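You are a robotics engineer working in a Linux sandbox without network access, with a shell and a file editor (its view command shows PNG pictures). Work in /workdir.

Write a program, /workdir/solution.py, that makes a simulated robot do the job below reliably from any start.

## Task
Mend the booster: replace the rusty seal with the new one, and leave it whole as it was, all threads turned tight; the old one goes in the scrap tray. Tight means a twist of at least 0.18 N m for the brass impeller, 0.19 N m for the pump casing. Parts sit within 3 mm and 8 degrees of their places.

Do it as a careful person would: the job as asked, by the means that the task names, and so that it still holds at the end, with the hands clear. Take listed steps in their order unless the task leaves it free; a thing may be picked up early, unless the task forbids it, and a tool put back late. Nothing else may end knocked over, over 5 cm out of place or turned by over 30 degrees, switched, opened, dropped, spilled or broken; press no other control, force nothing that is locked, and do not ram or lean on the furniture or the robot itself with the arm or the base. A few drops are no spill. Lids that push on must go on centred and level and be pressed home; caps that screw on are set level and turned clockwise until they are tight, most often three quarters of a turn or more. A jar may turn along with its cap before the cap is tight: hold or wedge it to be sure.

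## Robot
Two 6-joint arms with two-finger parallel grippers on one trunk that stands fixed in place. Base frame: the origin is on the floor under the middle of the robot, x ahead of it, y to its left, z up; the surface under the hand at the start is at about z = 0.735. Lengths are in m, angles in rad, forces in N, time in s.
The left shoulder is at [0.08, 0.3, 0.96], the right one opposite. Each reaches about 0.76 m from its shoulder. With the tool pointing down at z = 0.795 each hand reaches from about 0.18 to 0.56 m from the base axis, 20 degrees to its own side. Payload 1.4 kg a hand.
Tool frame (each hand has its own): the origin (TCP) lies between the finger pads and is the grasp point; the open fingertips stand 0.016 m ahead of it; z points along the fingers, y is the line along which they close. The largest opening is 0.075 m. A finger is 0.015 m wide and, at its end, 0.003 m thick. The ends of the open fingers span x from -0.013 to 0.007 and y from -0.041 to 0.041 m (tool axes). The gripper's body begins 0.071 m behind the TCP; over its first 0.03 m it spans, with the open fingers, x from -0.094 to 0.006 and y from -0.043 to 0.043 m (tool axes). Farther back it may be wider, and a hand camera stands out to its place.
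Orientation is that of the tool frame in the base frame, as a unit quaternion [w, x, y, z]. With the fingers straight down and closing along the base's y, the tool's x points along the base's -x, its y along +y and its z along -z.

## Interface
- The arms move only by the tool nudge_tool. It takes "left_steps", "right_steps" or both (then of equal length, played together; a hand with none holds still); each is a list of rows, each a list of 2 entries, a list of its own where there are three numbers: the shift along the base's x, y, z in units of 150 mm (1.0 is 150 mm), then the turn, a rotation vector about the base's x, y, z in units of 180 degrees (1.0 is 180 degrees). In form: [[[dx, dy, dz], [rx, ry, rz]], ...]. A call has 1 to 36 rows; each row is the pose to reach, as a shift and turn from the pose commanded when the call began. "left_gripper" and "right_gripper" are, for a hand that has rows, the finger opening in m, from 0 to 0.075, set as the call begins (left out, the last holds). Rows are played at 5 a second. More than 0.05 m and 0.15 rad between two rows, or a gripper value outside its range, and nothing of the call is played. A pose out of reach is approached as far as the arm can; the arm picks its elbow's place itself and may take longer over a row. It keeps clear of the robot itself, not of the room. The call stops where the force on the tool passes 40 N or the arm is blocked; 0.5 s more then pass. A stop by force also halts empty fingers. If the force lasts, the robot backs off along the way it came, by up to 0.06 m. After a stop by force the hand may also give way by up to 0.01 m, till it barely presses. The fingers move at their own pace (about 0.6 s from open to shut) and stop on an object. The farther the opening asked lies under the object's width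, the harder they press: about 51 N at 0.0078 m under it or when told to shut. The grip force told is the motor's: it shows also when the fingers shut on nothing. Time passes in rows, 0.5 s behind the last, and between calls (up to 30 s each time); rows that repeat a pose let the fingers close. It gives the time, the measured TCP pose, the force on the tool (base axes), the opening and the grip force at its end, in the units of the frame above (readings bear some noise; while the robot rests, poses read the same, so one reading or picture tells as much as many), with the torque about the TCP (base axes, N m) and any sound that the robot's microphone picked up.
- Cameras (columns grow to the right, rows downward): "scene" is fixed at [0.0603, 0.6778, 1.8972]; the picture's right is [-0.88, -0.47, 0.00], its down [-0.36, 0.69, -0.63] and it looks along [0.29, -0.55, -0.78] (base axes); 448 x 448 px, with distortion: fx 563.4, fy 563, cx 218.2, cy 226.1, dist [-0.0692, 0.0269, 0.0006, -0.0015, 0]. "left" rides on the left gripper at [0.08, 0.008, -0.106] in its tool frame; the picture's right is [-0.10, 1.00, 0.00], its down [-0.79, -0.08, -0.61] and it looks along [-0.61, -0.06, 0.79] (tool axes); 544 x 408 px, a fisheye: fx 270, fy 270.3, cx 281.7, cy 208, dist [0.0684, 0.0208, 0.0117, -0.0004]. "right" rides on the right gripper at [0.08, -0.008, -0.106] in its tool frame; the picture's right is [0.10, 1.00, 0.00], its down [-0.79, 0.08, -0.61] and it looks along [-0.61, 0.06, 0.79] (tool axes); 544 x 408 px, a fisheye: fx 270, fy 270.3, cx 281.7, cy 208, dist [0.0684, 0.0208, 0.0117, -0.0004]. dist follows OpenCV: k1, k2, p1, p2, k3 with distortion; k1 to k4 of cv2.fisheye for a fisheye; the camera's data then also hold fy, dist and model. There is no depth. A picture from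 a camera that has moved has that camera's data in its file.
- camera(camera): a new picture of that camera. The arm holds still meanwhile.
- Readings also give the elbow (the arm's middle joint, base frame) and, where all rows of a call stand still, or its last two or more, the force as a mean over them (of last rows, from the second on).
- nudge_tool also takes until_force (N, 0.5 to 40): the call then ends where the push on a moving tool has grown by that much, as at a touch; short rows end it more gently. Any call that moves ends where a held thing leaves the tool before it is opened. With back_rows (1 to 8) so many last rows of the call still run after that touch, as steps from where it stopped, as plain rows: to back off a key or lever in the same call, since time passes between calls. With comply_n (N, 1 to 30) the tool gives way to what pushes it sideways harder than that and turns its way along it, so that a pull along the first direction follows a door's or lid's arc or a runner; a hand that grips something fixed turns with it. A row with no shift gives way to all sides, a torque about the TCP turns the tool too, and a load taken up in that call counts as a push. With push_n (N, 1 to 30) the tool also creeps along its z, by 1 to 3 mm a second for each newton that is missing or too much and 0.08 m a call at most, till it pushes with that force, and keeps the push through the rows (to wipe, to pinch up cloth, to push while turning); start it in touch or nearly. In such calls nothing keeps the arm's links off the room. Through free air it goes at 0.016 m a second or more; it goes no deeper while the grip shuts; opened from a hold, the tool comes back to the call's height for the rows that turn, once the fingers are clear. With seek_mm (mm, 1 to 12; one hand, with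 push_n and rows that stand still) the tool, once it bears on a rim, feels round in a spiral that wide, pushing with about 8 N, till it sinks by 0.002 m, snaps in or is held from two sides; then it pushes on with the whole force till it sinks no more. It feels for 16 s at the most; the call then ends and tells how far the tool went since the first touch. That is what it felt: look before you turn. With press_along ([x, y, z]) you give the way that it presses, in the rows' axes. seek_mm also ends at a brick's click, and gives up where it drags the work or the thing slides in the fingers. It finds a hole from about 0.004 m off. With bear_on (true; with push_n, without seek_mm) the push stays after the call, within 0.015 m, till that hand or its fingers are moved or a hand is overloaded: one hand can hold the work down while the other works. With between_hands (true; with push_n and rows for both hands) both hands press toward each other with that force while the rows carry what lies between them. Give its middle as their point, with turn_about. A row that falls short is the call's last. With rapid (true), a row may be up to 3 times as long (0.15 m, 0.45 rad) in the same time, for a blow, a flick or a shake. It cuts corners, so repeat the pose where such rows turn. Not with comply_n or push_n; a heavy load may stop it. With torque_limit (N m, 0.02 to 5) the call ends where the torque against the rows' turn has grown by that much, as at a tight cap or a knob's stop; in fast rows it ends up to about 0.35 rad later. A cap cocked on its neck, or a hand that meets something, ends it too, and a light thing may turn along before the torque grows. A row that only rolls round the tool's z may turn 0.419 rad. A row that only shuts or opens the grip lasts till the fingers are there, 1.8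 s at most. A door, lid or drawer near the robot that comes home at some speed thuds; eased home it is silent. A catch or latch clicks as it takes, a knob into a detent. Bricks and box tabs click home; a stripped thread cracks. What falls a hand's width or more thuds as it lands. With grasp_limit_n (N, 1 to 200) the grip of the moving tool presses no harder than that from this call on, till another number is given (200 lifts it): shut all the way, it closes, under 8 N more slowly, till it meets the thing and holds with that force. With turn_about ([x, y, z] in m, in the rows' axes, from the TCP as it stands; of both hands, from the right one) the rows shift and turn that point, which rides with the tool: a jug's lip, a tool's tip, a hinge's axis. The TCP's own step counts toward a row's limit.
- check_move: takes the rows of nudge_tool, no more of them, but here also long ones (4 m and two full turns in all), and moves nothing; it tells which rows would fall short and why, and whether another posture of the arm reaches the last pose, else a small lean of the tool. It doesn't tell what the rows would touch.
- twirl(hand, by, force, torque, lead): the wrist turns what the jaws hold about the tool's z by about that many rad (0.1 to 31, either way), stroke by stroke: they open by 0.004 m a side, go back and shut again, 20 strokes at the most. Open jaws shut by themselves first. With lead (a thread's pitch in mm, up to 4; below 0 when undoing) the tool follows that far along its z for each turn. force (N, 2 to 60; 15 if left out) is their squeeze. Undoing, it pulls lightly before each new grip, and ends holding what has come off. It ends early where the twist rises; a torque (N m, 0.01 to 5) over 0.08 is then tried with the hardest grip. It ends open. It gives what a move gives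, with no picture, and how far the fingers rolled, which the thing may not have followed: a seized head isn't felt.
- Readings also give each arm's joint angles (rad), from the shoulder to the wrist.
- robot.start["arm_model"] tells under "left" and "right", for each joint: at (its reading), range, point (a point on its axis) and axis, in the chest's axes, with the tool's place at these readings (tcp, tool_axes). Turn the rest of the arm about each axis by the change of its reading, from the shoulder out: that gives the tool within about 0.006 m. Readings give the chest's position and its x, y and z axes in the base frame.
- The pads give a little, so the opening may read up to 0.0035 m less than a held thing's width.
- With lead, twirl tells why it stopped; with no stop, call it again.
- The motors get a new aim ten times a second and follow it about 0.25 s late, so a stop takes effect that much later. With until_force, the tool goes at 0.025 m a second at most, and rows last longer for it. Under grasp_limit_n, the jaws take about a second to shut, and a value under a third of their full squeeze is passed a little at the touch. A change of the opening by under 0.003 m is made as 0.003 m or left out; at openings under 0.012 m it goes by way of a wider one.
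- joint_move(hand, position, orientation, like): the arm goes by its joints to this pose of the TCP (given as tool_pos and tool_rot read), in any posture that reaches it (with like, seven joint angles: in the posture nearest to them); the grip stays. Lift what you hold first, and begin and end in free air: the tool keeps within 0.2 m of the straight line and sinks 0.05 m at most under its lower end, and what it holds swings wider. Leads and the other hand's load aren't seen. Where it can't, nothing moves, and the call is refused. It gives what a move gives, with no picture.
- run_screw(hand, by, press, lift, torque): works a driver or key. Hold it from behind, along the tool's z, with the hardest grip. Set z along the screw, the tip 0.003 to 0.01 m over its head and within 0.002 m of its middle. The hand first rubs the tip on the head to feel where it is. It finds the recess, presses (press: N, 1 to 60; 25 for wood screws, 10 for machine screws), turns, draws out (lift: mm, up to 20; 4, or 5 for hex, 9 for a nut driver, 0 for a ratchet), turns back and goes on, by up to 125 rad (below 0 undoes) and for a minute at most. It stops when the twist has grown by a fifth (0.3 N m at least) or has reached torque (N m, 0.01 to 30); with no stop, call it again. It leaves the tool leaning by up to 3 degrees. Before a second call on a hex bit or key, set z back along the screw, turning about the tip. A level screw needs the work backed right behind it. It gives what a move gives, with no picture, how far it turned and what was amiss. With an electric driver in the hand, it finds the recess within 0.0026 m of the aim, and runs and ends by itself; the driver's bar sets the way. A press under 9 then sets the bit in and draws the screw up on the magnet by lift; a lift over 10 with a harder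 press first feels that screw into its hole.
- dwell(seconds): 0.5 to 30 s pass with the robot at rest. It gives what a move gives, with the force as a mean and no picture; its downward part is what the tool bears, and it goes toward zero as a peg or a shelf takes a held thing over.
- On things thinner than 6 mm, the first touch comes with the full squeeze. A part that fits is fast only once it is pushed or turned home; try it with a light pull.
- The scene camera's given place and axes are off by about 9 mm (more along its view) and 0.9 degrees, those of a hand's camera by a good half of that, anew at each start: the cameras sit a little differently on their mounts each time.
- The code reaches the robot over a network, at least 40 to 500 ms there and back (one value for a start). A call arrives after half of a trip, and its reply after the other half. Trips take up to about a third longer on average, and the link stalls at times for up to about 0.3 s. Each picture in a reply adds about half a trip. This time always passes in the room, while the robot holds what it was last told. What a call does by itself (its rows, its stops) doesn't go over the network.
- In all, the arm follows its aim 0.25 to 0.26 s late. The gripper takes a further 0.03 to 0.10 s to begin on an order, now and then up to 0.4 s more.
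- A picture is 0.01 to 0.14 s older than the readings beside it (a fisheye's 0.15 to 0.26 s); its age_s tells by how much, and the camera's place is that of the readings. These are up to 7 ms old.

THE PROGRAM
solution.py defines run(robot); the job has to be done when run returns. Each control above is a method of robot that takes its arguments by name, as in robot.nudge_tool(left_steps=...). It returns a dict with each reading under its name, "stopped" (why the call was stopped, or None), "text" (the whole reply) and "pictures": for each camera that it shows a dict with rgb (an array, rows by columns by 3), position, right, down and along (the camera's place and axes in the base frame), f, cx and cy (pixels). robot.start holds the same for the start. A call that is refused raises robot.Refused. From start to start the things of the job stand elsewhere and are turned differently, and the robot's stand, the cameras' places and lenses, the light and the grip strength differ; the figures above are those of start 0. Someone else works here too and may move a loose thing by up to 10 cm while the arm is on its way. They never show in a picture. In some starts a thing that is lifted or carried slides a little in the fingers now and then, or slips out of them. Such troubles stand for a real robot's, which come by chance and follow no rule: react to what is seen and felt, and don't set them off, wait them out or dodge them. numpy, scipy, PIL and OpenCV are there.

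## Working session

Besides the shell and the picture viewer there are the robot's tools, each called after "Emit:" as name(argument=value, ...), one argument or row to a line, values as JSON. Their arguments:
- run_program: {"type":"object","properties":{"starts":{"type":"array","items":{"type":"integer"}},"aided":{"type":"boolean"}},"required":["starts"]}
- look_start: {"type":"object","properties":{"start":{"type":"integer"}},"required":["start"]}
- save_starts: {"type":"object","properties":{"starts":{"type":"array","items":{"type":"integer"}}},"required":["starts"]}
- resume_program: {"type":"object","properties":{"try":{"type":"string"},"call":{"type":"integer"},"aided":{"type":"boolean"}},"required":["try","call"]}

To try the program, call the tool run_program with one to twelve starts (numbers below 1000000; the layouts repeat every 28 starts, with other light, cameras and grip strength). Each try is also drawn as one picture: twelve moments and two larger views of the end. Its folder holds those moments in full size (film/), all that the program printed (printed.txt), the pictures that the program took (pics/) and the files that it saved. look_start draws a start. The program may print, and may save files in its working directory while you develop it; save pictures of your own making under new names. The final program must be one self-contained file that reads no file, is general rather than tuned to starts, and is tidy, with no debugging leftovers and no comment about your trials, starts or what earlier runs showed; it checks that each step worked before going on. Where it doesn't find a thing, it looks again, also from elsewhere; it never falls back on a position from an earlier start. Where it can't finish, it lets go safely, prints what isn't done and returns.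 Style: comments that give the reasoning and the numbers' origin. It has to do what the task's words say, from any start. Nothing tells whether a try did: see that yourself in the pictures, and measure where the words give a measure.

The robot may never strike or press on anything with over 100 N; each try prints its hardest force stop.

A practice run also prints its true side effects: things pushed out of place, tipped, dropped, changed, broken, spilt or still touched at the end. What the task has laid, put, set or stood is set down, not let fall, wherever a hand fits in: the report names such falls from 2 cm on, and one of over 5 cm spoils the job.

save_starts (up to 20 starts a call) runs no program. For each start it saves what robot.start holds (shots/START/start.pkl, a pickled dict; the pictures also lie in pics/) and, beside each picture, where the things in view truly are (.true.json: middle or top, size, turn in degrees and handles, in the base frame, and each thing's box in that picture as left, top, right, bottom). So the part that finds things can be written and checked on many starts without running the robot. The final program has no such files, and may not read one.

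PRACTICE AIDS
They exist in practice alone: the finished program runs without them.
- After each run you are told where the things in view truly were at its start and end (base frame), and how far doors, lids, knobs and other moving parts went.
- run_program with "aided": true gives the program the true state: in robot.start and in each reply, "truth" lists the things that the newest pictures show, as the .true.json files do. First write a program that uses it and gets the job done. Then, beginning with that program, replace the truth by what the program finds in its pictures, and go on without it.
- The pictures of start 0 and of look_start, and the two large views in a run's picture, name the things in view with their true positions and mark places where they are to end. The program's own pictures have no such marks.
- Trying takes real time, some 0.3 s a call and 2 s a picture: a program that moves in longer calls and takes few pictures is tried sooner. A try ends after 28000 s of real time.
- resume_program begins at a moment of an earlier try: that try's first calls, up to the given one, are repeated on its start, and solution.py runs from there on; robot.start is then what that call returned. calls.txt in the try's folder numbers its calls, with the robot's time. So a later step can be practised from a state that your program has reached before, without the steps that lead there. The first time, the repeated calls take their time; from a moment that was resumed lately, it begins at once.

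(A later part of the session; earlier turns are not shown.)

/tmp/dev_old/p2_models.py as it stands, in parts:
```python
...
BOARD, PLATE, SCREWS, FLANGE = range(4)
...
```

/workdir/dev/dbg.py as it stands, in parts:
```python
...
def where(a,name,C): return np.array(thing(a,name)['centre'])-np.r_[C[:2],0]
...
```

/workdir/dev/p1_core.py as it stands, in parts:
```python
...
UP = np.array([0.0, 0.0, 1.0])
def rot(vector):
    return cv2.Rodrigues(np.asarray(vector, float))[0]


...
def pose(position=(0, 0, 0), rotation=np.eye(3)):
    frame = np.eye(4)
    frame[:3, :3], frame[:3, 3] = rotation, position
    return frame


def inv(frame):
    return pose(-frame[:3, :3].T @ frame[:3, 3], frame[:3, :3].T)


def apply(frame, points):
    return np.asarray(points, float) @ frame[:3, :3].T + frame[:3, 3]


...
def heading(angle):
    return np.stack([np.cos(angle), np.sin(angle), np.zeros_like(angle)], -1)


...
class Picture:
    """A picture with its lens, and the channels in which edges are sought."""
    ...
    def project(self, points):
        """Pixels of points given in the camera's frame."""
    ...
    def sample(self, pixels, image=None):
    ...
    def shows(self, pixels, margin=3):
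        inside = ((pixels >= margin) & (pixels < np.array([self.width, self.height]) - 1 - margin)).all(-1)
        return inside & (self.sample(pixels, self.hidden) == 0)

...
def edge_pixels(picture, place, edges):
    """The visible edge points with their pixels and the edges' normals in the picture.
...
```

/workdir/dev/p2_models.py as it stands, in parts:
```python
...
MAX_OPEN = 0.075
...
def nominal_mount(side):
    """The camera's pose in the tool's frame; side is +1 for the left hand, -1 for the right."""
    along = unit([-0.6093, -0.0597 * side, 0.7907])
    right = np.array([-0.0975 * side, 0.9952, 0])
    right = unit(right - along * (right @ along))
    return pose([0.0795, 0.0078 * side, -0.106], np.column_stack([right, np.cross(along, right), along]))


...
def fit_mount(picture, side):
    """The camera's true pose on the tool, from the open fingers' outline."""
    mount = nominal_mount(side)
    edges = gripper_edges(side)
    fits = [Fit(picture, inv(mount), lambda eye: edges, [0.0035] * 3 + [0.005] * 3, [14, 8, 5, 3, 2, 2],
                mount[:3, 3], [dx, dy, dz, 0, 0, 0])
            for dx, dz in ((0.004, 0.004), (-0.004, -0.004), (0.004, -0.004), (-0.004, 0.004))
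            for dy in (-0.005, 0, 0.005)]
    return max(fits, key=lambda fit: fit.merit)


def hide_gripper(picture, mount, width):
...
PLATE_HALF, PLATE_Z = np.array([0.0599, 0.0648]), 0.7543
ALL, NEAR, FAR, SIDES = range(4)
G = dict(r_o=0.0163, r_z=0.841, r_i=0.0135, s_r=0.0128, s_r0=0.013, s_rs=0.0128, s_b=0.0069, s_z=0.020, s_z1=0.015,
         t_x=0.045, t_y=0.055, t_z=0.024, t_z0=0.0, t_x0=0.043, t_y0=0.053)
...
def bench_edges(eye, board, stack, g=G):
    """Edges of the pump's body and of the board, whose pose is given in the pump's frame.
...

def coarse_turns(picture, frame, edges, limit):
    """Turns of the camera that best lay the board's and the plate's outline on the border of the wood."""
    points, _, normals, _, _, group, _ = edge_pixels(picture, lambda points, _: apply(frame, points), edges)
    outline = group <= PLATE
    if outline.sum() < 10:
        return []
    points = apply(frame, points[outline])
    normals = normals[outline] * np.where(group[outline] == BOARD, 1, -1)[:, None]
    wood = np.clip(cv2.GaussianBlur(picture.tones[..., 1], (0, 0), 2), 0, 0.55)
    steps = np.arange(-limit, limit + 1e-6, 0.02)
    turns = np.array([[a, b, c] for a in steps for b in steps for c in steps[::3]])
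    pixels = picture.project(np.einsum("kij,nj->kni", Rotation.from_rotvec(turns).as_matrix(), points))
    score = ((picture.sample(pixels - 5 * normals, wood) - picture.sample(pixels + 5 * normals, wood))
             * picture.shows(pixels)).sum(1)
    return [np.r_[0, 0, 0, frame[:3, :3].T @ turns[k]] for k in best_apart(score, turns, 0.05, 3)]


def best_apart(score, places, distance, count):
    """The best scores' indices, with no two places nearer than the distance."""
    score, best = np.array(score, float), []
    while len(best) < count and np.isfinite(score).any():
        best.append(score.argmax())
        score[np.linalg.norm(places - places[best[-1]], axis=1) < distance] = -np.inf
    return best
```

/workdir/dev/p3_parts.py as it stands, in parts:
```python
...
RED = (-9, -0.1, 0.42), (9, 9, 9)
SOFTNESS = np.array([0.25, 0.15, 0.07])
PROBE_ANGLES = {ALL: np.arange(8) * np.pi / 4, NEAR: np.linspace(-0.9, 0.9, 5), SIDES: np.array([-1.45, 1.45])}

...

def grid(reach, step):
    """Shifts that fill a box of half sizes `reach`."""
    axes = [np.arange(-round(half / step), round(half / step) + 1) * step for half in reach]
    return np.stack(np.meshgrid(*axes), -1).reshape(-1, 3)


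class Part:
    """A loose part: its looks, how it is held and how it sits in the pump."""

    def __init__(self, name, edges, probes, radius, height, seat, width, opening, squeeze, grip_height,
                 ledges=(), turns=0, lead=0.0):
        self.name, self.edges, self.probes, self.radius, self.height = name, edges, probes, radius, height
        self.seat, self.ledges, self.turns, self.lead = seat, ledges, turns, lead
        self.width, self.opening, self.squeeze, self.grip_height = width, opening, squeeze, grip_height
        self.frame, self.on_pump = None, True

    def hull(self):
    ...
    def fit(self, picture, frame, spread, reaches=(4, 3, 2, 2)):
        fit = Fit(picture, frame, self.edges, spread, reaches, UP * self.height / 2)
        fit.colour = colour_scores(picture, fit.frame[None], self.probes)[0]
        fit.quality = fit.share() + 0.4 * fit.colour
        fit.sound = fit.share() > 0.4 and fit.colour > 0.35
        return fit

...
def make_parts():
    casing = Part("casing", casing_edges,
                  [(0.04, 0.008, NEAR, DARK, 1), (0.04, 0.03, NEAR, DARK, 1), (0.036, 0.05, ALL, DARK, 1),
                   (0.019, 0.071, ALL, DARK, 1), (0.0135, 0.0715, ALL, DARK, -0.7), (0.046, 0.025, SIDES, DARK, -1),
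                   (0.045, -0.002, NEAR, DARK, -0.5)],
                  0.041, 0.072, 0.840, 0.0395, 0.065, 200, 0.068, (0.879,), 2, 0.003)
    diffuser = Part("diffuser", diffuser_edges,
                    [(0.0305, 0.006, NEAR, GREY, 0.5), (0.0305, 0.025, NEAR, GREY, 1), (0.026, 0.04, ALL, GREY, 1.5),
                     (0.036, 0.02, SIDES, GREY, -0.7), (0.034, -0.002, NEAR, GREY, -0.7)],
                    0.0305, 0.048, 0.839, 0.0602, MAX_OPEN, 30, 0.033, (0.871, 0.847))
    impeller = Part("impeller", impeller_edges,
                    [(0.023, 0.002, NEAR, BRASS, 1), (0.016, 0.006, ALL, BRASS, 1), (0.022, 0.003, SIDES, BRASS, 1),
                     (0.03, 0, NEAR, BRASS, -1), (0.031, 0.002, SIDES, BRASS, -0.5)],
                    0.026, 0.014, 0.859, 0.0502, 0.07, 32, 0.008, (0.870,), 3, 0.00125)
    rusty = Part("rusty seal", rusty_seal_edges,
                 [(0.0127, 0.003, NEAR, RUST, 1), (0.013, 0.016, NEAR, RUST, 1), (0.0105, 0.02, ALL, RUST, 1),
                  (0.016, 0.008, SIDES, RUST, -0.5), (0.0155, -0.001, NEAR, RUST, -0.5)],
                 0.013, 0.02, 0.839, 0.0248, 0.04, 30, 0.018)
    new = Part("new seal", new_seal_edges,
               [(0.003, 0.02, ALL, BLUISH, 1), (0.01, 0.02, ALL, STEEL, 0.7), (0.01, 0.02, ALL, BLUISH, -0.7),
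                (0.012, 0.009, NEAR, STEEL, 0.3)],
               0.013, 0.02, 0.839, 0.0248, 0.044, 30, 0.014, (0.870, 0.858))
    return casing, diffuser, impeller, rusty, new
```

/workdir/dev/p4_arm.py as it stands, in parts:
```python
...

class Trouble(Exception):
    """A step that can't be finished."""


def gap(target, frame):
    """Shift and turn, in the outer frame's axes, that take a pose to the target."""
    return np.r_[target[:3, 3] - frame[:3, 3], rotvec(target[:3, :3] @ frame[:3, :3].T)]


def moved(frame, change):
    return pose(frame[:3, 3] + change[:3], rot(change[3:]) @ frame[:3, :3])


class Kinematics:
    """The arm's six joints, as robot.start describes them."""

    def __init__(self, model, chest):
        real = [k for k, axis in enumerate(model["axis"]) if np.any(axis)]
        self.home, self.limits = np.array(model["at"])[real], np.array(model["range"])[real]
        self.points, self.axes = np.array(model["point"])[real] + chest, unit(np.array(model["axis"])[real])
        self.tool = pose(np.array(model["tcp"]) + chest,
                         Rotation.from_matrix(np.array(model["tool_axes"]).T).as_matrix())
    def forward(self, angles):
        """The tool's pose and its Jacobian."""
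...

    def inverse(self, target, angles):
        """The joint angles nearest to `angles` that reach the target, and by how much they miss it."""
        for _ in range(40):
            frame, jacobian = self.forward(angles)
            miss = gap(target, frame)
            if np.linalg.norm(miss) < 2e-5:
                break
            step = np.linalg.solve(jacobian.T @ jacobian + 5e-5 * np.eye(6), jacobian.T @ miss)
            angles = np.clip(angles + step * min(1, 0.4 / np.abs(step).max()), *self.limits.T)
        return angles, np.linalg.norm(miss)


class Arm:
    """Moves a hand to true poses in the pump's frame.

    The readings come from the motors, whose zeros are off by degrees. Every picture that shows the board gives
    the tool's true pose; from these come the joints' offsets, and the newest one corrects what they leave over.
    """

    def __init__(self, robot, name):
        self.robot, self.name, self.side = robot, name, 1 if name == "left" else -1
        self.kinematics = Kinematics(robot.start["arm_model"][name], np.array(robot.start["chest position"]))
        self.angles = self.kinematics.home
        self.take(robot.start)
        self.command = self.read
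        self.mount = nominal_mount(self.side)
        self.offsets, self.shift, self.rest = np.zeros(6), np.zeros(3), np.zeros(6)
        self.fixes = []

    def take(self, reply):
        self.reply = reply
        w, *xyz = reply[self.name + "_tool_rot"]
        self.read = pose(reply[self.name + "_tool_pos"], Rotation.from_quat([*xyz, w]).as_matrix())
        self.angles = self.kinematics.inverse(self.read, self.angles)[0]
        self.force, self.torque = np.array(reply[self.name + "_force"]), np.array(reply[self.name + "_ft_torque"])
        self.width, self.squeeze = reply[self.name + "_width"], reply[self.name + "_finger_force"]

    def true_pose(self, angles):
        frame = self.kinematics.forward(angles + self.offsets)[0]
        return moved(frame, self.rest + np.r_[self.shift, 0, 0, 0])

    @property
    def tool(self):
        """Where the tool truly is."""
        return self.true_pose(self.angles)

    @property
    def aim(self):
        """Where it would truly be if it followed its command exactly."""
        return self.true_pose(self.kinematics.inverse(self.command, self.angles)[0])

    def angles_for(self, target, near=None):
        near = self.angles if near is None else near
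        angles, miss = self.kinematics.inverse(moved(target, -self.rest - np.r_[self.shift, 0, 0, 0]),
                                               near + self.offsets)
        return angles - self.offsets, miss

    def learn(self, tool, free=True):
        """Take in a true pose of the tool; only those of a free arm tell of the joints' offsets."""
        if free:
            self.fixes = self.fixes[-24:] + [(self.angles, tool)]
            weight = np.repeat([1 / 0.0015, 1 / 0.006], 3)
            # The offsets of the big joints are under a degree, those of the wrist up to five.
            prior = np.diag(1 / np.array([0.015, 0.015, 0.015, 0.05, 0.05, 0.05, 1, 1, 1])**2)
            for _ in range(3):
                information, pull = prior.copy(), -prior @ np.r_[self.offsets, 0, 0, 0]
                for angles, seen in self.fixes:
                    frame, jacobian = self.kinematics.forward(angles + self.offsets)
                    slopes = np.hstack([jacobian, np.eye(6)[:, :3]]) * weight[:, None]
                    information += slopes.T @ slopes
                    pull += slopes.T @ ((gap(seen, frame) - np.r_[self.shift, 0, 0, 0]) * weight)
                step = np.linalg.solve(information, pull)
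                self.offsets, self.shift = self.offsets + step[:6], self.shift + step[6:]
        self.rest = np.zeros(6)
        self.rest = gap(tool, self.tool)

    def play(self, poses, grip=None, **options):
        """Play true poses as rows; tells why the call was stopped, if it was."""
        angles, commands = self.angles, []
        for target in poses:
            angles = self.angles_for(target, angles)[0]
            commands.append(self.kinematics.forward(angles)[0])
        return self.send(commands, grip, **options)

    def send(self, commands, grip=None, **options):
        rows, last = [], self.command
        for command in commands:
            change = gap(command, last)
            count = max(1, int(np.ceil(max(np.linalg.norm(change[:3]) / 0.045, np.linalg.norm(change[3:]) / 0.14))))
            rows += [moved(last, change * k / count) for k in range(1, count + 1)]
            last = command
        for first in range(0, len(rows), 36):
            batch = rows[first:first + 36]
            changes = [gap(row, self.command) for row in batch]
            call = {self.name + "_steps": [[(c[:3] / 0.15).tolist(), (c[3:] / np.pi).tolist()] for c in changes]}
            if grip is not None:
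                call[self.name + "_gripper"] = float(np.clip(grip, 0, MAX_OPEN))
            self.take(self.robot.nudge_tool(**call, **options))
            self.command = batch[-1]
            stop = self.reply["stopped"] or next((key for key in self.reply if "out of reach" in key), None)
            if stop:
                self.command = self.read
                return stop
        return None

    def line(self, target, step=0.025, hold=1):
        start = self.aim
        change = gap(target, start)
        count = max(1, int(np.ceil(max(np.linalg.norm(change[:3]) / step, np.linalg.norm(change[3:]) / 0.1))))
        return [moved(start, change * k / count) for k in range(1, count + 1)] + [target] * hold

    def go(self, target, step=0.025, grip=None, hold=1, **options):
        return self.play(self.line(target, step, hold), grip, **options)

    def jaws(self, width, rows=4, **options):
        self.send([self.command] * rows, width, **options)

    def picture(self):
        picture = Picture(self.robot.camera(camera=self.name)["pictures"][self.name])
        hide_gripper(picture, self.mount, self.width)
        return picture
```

View /tmp/a.png

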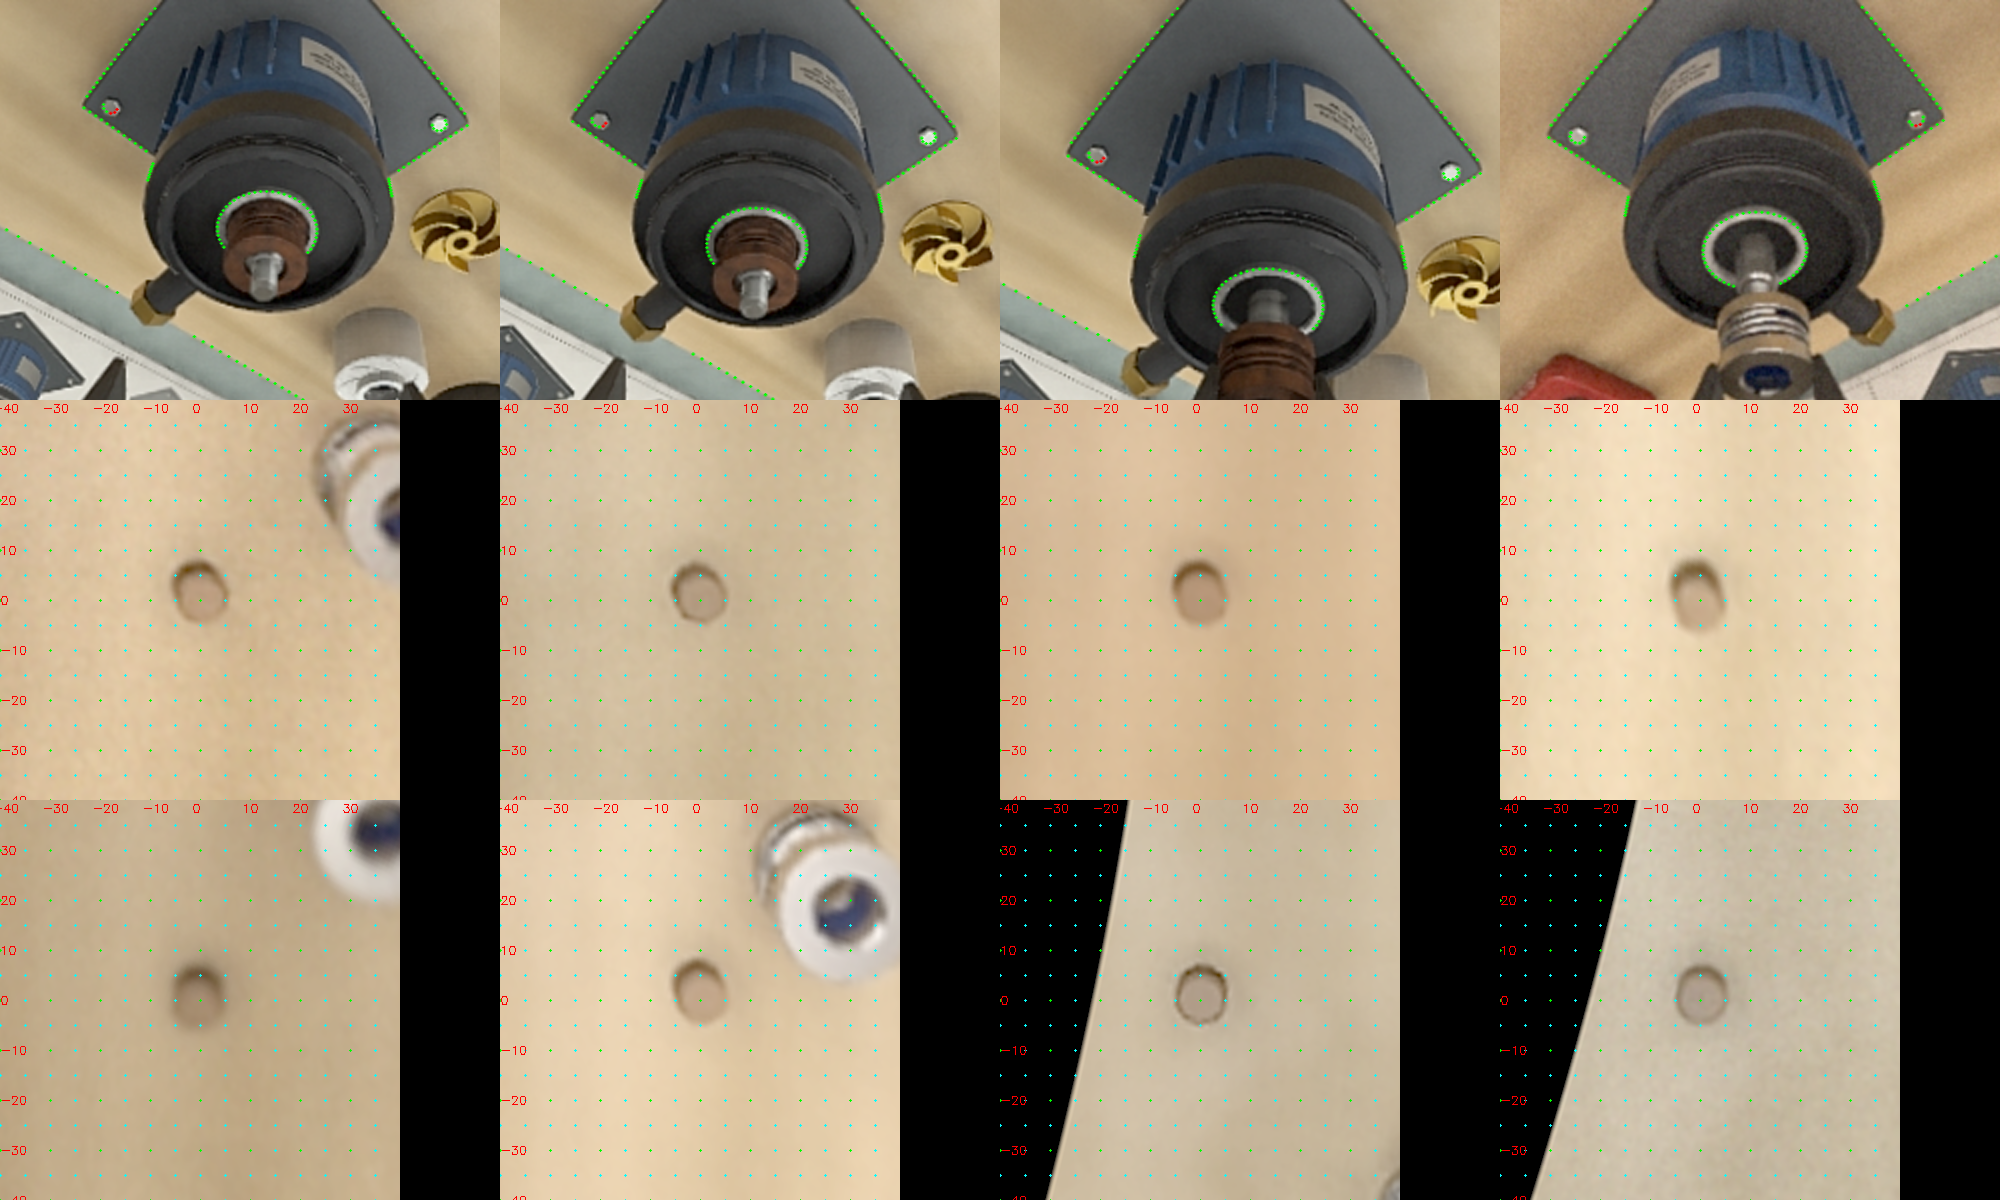

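```bash
cd /workdir; python3 - <<'E'
s=open('dev/p2_models.py').read()
s=s.replace("r_o=0.0163, r_z=0.841, r_i=0.0135","r_o=0.01645, r_z=0.8419")
a=s.index('def coarse_turns'); b=s.index('def best_apart')
s=s[:a]+'''def bench_guesses(picture, camera, motor, stack):
    """Poses of the camera in the pump's frame that best lay the board's outline on the border of the wood.

    `camera` is its pose by the readings, whose turn may be 7 degrees off; `motor` is the ray on which it sees
    the pump's blue motor. For each turn that is tried, that ray tells where the camera stands.
    """
    points, _, normals, _, _, group, _ = edge_pixels(picture, lambda points, _: apply(inv(camera), points),
                                                     bench_edges(camera[:3, 3], np.eye(4), stack))
    outline = group <= PLATE
    points, normals = points[outline], normals[outline] * np.where(group[outline] == BOARD, 1, -1)[:, None]
    turns = grid([0.12, 0.12, 0.12], 0.02)
    rotations = Rotation.from_rotvec(turns).as_matrix() @ camera[:3, :3]
    rays = rotations @ motor
    eyes = MOTOR_Z * UP + rays * (camera[2, 3] - MOTOR_Z) / rays[:, 2:]
    pixels = picture.project(np.einsum("kji,knj->kni", rotations, points - eyes[:, None]))
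    wood = np.clip(cv2.GaussianBlur(picture.tones[..., 1], (0, 0), 2), -0.5, 0)
    score = ((picture.sample(pixels - 5 * normals, wood) - picture.sample(pixels + 5 * normals, wood))
             * picture.shows(pixels)).sum(1)
    return [pose(eyes[k], rotations[k]) for k in best_apart(score, turns, 0.05, 4)]


def grid(reach, step):
    """Shifts that fill a box of half sizes `reach`."""
    axes = [np.arange(-round(half / step), round(half / step) + 1) * step for half in reach]
    return np.stack(np.meshgrid(*axes), -1).reshape(-1, 3)


'''+s[b:]
s=s.replace("ALL, NEAR, FAR, SIDES = range(4)","MOTOR_Z, COLLAR_Z, SHAFT_Z = 0.79, 0.847, 0.870\nALL, NEAR, FAR, SIDES = range(4)")
s=s.replace("    return max(fits, key=lambda fit: fit.merit)\n","    return inv(max(fits, key=lambda fit: fit.merit).frame)\n")
open('dev/p2_models.py','w').write(s)

s=open('dev/p3_parts.py').read()
a=s.index('def grid('); b=s.index('class Part')
s=s[:a]+s[b:]
s=s.replace("RUST = ","MOTOR = (-9, -9, -9), (-0.3, -0.85, -0.33)\nRUST = ")
s=s.replace("PROBE_ANGLES =","""MOTOR_PROBES = [(0.04, 0.772, NEAR, MOTOR, 1), (0.04, 0.805, NEAR, MOTOR, 1), (0.038, MOTOR_Z, SIDES, MOTOR, 1),
                (0.055, 0.754, NEAR, MOTOR, -1), (0.042, 0.84, NEAR, MOTOR, -1), (0.052, MOTOR_Z, SIDES, MOTOR, -1)]
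TRAY_PROBES = [(0.02, 0.012, ALL, RED, 1), (0.04, 0.015, ALL, RED, 2), (0.072, 0.015, ALL, RED, -1)]
PROBE_ANGLES =""")
s=s.replace("0.0248, 0.044, 30, 0.014,","0.0248, 0.044, 30, 0.0175,")
s=s.replace("        self.frame, self.on_pump = None, True\n","        self.frame, self.on_pump, self.depth = None, True, 1.0\n")
open('dev/p3_parts.py','w').write(s)

s=open('dev/p4_arm.py').read()
a=s.index('class Arm:')
s=s[:a].replace('''def gap(''','''class Slipped(Exception):
    """The held part has left the fingers."""


def gap(''').replace('''class Kinematics:''','''def raised(frame, height):
    return pose(frame[:3, 3] + height * UP, frame[:3, :3])


def grasp_pose(point, yaw, tilt):
    """The tool's pose that has its pads at a point, the fingers pointing down and, by `tilt`, along `yaw`."""
    rotation = rot(UP * yaw) @ rot([0, -tilt, 0]) @ np.diag([-1.0, 1, -1])
    return pose(np.asarray(point) - rotation @ PADS, rotation)


class Kinematics:''').replace('''class Trouble(''','''# The middle of the pads' ends in the tool's frame; the fingertips reach 0.012 m lower.
PADS = np.array([-0.002, 0, 0.007])


class Trouble(''')+'''class Arm:
    """Moves a hand to true poses in the world's frame.

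    The readings come from the motors, whose zeros are off by degrees. Every picture that shows the board gives
    the tool's true pose; from these come the joints' offsets, and the newest one corrects what they leave over.
    """

    def __init__(self, robot, name):
        self.robot, self.name, self.side = robot, name, 1 if name == "left" else -1
        self.kinematics = Kinematics(robot.start["arm_model"][name], np.array(robot.start["chest position"]))
        self.angles = self.kinematics.home
        self.take(robot.start)
        self.command = self.read
        self.mount, self.wood = nominal_mount(self.side), np.zeros(3)
        self.offsets, self.shift, self.rest = np.zeros(6), np.zeros(3), np.zeros(6)
        self.fixes = []
        # What the hand holds, and that part's pose in the tool's frame.
        self.part, self.hold = None, np.eye(4)

    def take(self, reply):
        self.reply = reply
        w, *xyz = reply[self.name + "_tool_rot"]
        self.read = pose(reply[self.name + "_tool_pos"], Rotation.from_quat([*xyz, w]).as_matrix())
        self.angles = self.kinematics.inverse(self.read, self.angles)[0]
        self.twist, self.width = reply[self.name + "_ft_torque"][2], reply[self.name + "_width"]

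    def true_pose(self, angles):
        frame = self.kinematics.forward(angles + self.offsets)[0]
        return moved(frame, self.rest + np.r_[self.shift, 0, 0, 0])

    @property
    def tool(self):
        """Where the tool truly is."""
        return self.true_pose(self.angles)

    @property
    def aim(self):
        """Where it would truly be if it followed its command exactly."""
        return self.true_pose(self.kinematics.inverse(self.command, self.angles)[0])

    @property
    def load(self):
        """Where the held part truly is."""
        return self.tool @ self.hold

    def radial(self, point):
        """The heading from the shoulder to a point."""
        way = point[:2] - (self.kinematics.points[0] + self.shift)[:2]
        return np.arctan2(way[1], way[0])

    def angles_for(self, target, near):
        angles, miss = self.kinematics.inverse(moved(target, -self.rest - np.r_[self.shift, 0, 0, 0]),
                                               near + self.offsets, self.offsets)
        return angles - self.offsets, miss

    def reaches(self, *targets):
        """Whether the arm gets to all these poses with 3 degrees to spare in every joint."""
        angles = np.r_[self.radial(targets[0][:3, 3]), 0.8, 1.4, 0.6, np.pi / 2, 0]
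        for target in targets:
            angles, miss = self.angles_for(target, angles)
            if miss > 5e-4 or np.abs(angles[:, None] - self.kinematics.limits).min() < 0.05 or angles[2] < 0.3:
                return False
        return True

    def learn(self, tool, doubt):
        """Take in a true pose of the tool, known to within `doubt`; None is for an arm that is under strain."""
        if doubt is not None:
            # The joints' offsets explain a pose to about 1.2 mm and 0.3 degrees.
            self.fixes = self.fixes[-30:] + [(self.angles, tool, 1 / np.hypot(doubt, np.repeat([0.0012, 0.005], 3)))]
            # The offsets of the big joints are under a degree, those of the wrist up to five.
            prior = np.diag(1 / np.array([0.015, 0.015, 0.015, 0.05, 0.05, 0.05, 1, 1, 0.01])**2)
            for _ in range(3):
                information, pull = prior.copy(), -prior @ np.r_[self.offsets, 0, 0, self.shift[2]]
                for angles, seen, weight in self.fixes:
                    frame, jacobian = self.kinematics.forward(angles + self.offsets)
                    slopes = np.hstack([jacobian, np.eye(6)[:, :3]]) * weight[:, None]
                    information += slopes.T @ slopes
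                    pull += slopes.T @ ((gap(seen, frame) - np.r_[self.shift, 0, 0, 0]) * weight)
                step = np.linalg.solve(information, pull)
                self.offsets, self.shift = self.offsets + step[:6], self.shift + step[6:]
        self.rest = np.zeros(6)
        self.rest = gap(tool, self.tool)

    def picture(self):
        picture = Picture(self.robot.camera(camera=self.name)["pictures"][self.name])
        picture.tones -= self.wood
        hide_gripper(picture, self.mount, self.width)
        return picture

    def play(self, poses, grip=None, **options):
        """Play true poses as rows; tells why the call was stopped, if it was."""
        angles, commands = self.angles, []
        for target in poses:
            angles = self.angles_for(target, angles)[0]
            commands.append(self.kinematics.forward(angles)[0])
        return self.send(commands, grip, **options)

    def send(self, commands, grip=None, **options):
        rows, last = [], self.command
        for command in commands:
            change = gap(command, last)
            count = max(1, int(np.ceil(max(np.linalg.norm(change[:3]) / 0.045, np.linalg.norm(change[3:]) / 0.14))))
            rows += [moved(last, change * k / count) for k in range(1, count + 1)]
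            last = command
        for first in range(0, len(rows), 36):
            batch = rows[first:first + 36]
            changes = [gap(row, self.command) for row in batch]
            call = {self.name + "_steps": [[(c[:3] / 0.15).tolist(), (c[3:] / np.pi).tolist()] for c in changes]}
            if grip is not None:
                call[self.name + "_gripper"] = float(np.clip(grip, 0, MAX_OPEN))
            self.take(self.robot.nudge_tool(**call, **options))
            stop = self.reply["stopped"] or next((key for key in self.reply if "out of reach" in key), None)
            self.command = self.read if stop else batch[-1]
            if self.part and (self.width < self.part.width - 0.008 or "left the tool" in (stop or "")):
                raise Slipped
            if stop:
                return stop
        return None

    def go(self, *targets, step=0.025, grip=None):
        """Move in straight lines through free air."""
        rows = [self.aim]
        for target in targets:
            start = rows[-1]
            change = gap(target, start)
            count = max(1, int(np.ceil(max(np.linalg.norm(change[:3]) / step, np.linalg.norm(change[3:]) / 0.1))))
            rows += [moved(start, change * k / count) for k in range(1, count + 1)]
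        stop = self.play(rows[1:] + rows[-1:], grip)
        if stop:
            raise Trouble(f"the {self.name} arm was stopped on its way: {stop}")

    def shut(self, part):
        """Grip a part; tells whether something of its width is between the pads."""
        self.send([self.command] * 7, 0, grasp_limit_n=part.squeeze)
        return -0.003 < self.width - part.width < 0.002

    def let_go(self, width):
        self.part, self.hold = None, np.eye(4)
        self.send([self.command] * 3, width)

    def steer(self, change):
        """The command's pose after a change of the held part's pose, or of the empty tool's."""
        return moved(self.aim @ self.hold, change) @ inv(self.hold)

    def settle(self, target, tolerance):
        """Bring the held part, or the empty tool, to a pose in free air.

        Friction lets the joints rest up to 4 mm short of their aim; a fading wiggle shakes that out.
        """
        for _ in range(3):
            miss = gap(target, self.load)
            if np.linalg.norm(miss[:2]) < tolerance and abs(miss[2]) < 0.0025:
                break
            wiggle = np.r_[0.6 * np.cross(UP, heading(self.radial(target[:3, 3]))) + UP, 0, 0, 0]
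            self.play([self.steer(miss + 0.001 * size * wiggle) for size in (5, 5, -4, -4, 3, 3, -2, -2, 1, 1, 0, 0)])

    def lower(self, target, step, tolerance=np.inf, guided=False):
        """Bring the held part, or the empty tool, straight down to a pose; False if it comes to bear before.

        Each step makes up for the sideways miss that the readings show, and waits if that is over `tolerance`.
        The arm is a spring of 1 N a millimetre, so it bears lightly once it trails 3 mm more than it did in free air.
        """
        free_lag, waits = 0.006, 0
        gain = np.zeros(6) if guided else np.array([0.8, 0.8, 0, 0.4, 0.4, 0.4])
        for _ in range(60):
            height, miss = self.load[2, 3], gap(target, self.load)
            if miss[2] > -0.001:
                return True
            if height - (self.aim @ self.hold)[2, 3] > free_lag + 0.003:
                return False
            waits = waits + 1 if np.linalg.norm(miss[:2]) > tolerance else 0
            drop = 0 if 0 < waits < 4 else min(step, max(-miss[2], 0.002))
            if self.play([self.steer(gain * miss - np.r_[0, 0, drop, 0, 0, 0])] * 2):
                return False
            if drop and height - self.load[2, 3] > 0.6 * drop:
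                free_lag = self.load[2, 3] - (self.aim @ self.hold)[2, 3]
        return False
'''
s=s.replace("def inverse(self, target, angles):","def inverse(self, target, angles, offsets=np.zeros(6)):").replace("*self.limits.T)","*(self.limits.T + offsets))")
open('dev/p4_arm.py','w').write(s)
E
python3 - <<'E'
import pickle,numpy as np
s=pickle.load(open('/workdir/shots/8/start.pkl','rb')); print(s['arm_model']['left']['range'],s['left_joint angles'],s['right_joint angles'])
for i in range(28):
    s=pickle.load(open(f'/workdir/shots/{i}/start.pkl','rb')); print(i,s['left_tool_pos'],s['right_tool_pos'],s['right_joint angles'][-1],s['left_width'],s['chest position'],end=' | ' if i%2==0 else '\n')
E
grep -n "angles\[" /workdir/dev/kin.py | head; sed -n 1,30p /workdir/dev/kin.py
```

```text
[[-2.58309, 3.01942], [-1.53589, 2.05949], [0.0, 0.0], [0.03491, 3.05433], [-1.53589, 1.53589], [0.03491, 3.10669], [-2.05949, 2.05949]] [0.002, 0.466, 0.0, 1.625, 1.045, 1.566, -0.003] [0.005, 0.468, 0.0, 1.628, 1.059, 1.567, -0.002]
0 [0.3934, 0.2984, 0.8913] [0.3966, -0.3002, 0.8836] -0.003 0.075 [0.0, 0.0, 0.9599] | 1 [0.3966, 0.2996, 0.8839] [0.3969, -0.3021, 0.8837] -0.003 0.075 [0.0002, -0.0001, 0.96]
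2 [0.3991, 0.2977, 0.8843] [0.3987, -0.2996, 0.8839] -0.003 0.075 [0.0, -0.0001, 0.96] | 3 [0.3974, 0.301, 0.8833] [0.3968, -0.3021, 0.8838] -0.002 0.075 [-0.0003, 0.0001, 0.9599]
4 [0.3972, 0.2997, 0.8842] [0.3974, -0.2995, 0.8838] -0.003 0.0749 [0.0002, -0.0001, 0.96] | 5 [0.3971, 0.301, 0.884] [0.3965, -0.2989, 0.8839] -0.003 0.075 [-0.0, -0.0, 0.9599]
6 [0.3972, 0.2983, 0.884] [0.3974, -0.3006, 0.8839] -0.005 0.075 [0.0001, -0.0001, 0.96] | 7 [0.3973, 0.2997, 0.8842] [0.398, -0.2993, 0.8836] -0.003 0.075 [-0.0001, -0.0002, 0.96]
8 [0.3982, 0.2987, 0.8854] [0.3936, -0.2981, 0.8848] -0.002 0.075 [0.0001, 0.0002, 0.9601] | 9 [0.3977, 0.2993, 0.8841] [0.3974, -0.3025, 0.8835] -0.003 0.075 [0.0, 0.0002, 0.9601]
10 [0.3962, 0.3005, 0.8836] [0.3977, -0.3009, 0.8838] -0.003 0.0751 [0.0001, 0.0002, 0.9601] | 11 [0.3926, 0.3004, 0.8893] [0.398, -0.3008, 0.8838] -0.003 0.0749 [-0.0, 0.0001, 0.9602]
12 [0.3977, 0.3024, 0.8901] [0.3982, -0.3017, 0.8882] -0.005 0.075 [0.0002, -0.0001, 0.96] | 13 [0.3934, 0.2986, 0.887] [0.3984, -0.3024, 0.8837] -0.003 0.075 [-0.0, 0.0001, 0.96]
14 [0.393, 0.2982, 0.8913] [0.3933, -0.3004, 0.8838] -0.003 0.0749 [-0.0, 0.0001, 0.96] | 15 [0.4001, 0.2996, 0.8838] [0.3972, -0.3, 0.8837] -0.005 0.0751 [0.0001, -0.0001, 0.96]
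16 [0.3931, 0.3021, 0.8883] [0.3954, -0.3024, 0.884] -0.003 0.0749 [-0.0001, -0.0002, 0.9601] | 17 [0.3937, 0.3003, 0.8901] [0.3972, -0.2997, 0.8838] -0.003 0.0751 [0.0001, -0.0, 0.9602]
18 [0.3979, 0.3008, 0.8846] [0.3929, -0.302, 0.884] -0.003 0.0749 [0.0001, -0.0, 0.96] | 19 [0.3974, 0.2994, 0.8834] [0.3973, -0.3, 0.8838] -0.005 0.075 [0.0, -0.0001, 0.96]
20 [0.3987, 0.2993, 0.8834] [0.397, -0.2994, 0.8839] -0.003 0.0751 [0.0001, 0.0001, 0.9601] | 21 [0.3971, 0.3007, 0.8835] [0.3957, -0.302, 0.8839] -0.003 0.0749 [0.0001, -0.0, 0.9601]
22 [0.3945, 0.2967, 0.8844] [0.3976, -0.3016, 0.8836] -0.005 0.075 [0.0001, -0.0002, 0.9601] | 23 [0.3977, 0.301, 0.8845] [0.3932, -0.3009, 0.8843] -0.003 0.075 [0.0, -0.0, 0.96]
24 [0.3931, 0.3012, 0.8876] [0.3968, -0.3002, 0.8839] -0.003 0.0749 [0.0, 0.0001, 0.9601] | 25 [0.3974, 0.3026, 0.8841] [0.3972, -0.3022, 0.8837] -0.005 0.075 [-0.0, 0.0, 0.9599]
26 [0.3968, 0.3021, 0.8839] [0.3967, -0.3001, 0.8836] -0.003 0.075 [-0.0001, -0.0001, 0.9599] | 27 [0.3973, 0.3002, 0.8836] [0.3979, -0.3006, 0.8841] -0.005 0.0749 [0.0001, 0.0001, 0.96]
import numpy as np
from scipy.spatial.transform import Rotation as Rot
class Kin:
    def __init__(s,m,chest=(0,0,0.9599)):
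        k=[0,1,3,4,5,6]
        s.at=np.array(m['at'])[k]; s.rng=np.array(m['range'])[k]
        s.pt=np.array(m['point'])[k]+chest; a=np.array(m['axis'])[k]; s.ax=a/np.linalg.norm(a,axis=1)[:,None]
        s.tcp=np.array(m['tcp'])+chest; s.R0=Rot.from_matrix(np.array(m['tool_axes']).T).as_matrix()
    def fk(s,q,jac=False):
        R=np.eye(3); t=np.zeros(3); A=[];P=[]
        E=Rot.from_rotvec(s.ax*(np.asarray(q)-s.at)[:,None]).as_matrix()
        for i in range(6):
            A.append(R@s.ax[i]); P.append(R@s.pt[i]+t)
            t=t+R@(s.pt[i]-E[i]@s.pt[i]); R=R@E[i]
        p=R@s.tcp+t; R=R@s.R0
        if not jac: return p,R
        A=np.array(A);P=np.array(P)
        return p,R,np.vstack([np.cross(A,p-P).T,A.T]),P
    def ik(s,p,R,q=None):
        q=(s.at if q is None else q).copy()
        for _ in range(60):
            a,B,J,_=s.fk(q,True)
            e=np.r_[p-a,Rot.from_matrix(R@B.T).as_rotvec()]
            if np.linalg.norm(e)<1e-5: break
            dq=np.linalg.solve(J.T@J+1e-4*np.eye(6),J.T@e)
            q=np.clip(q+dq*min(1,0.4/np.abs(dq).max()),s.rng[:,0],s.rng[:,1])
        return q,np.linalg.norm(e)
```

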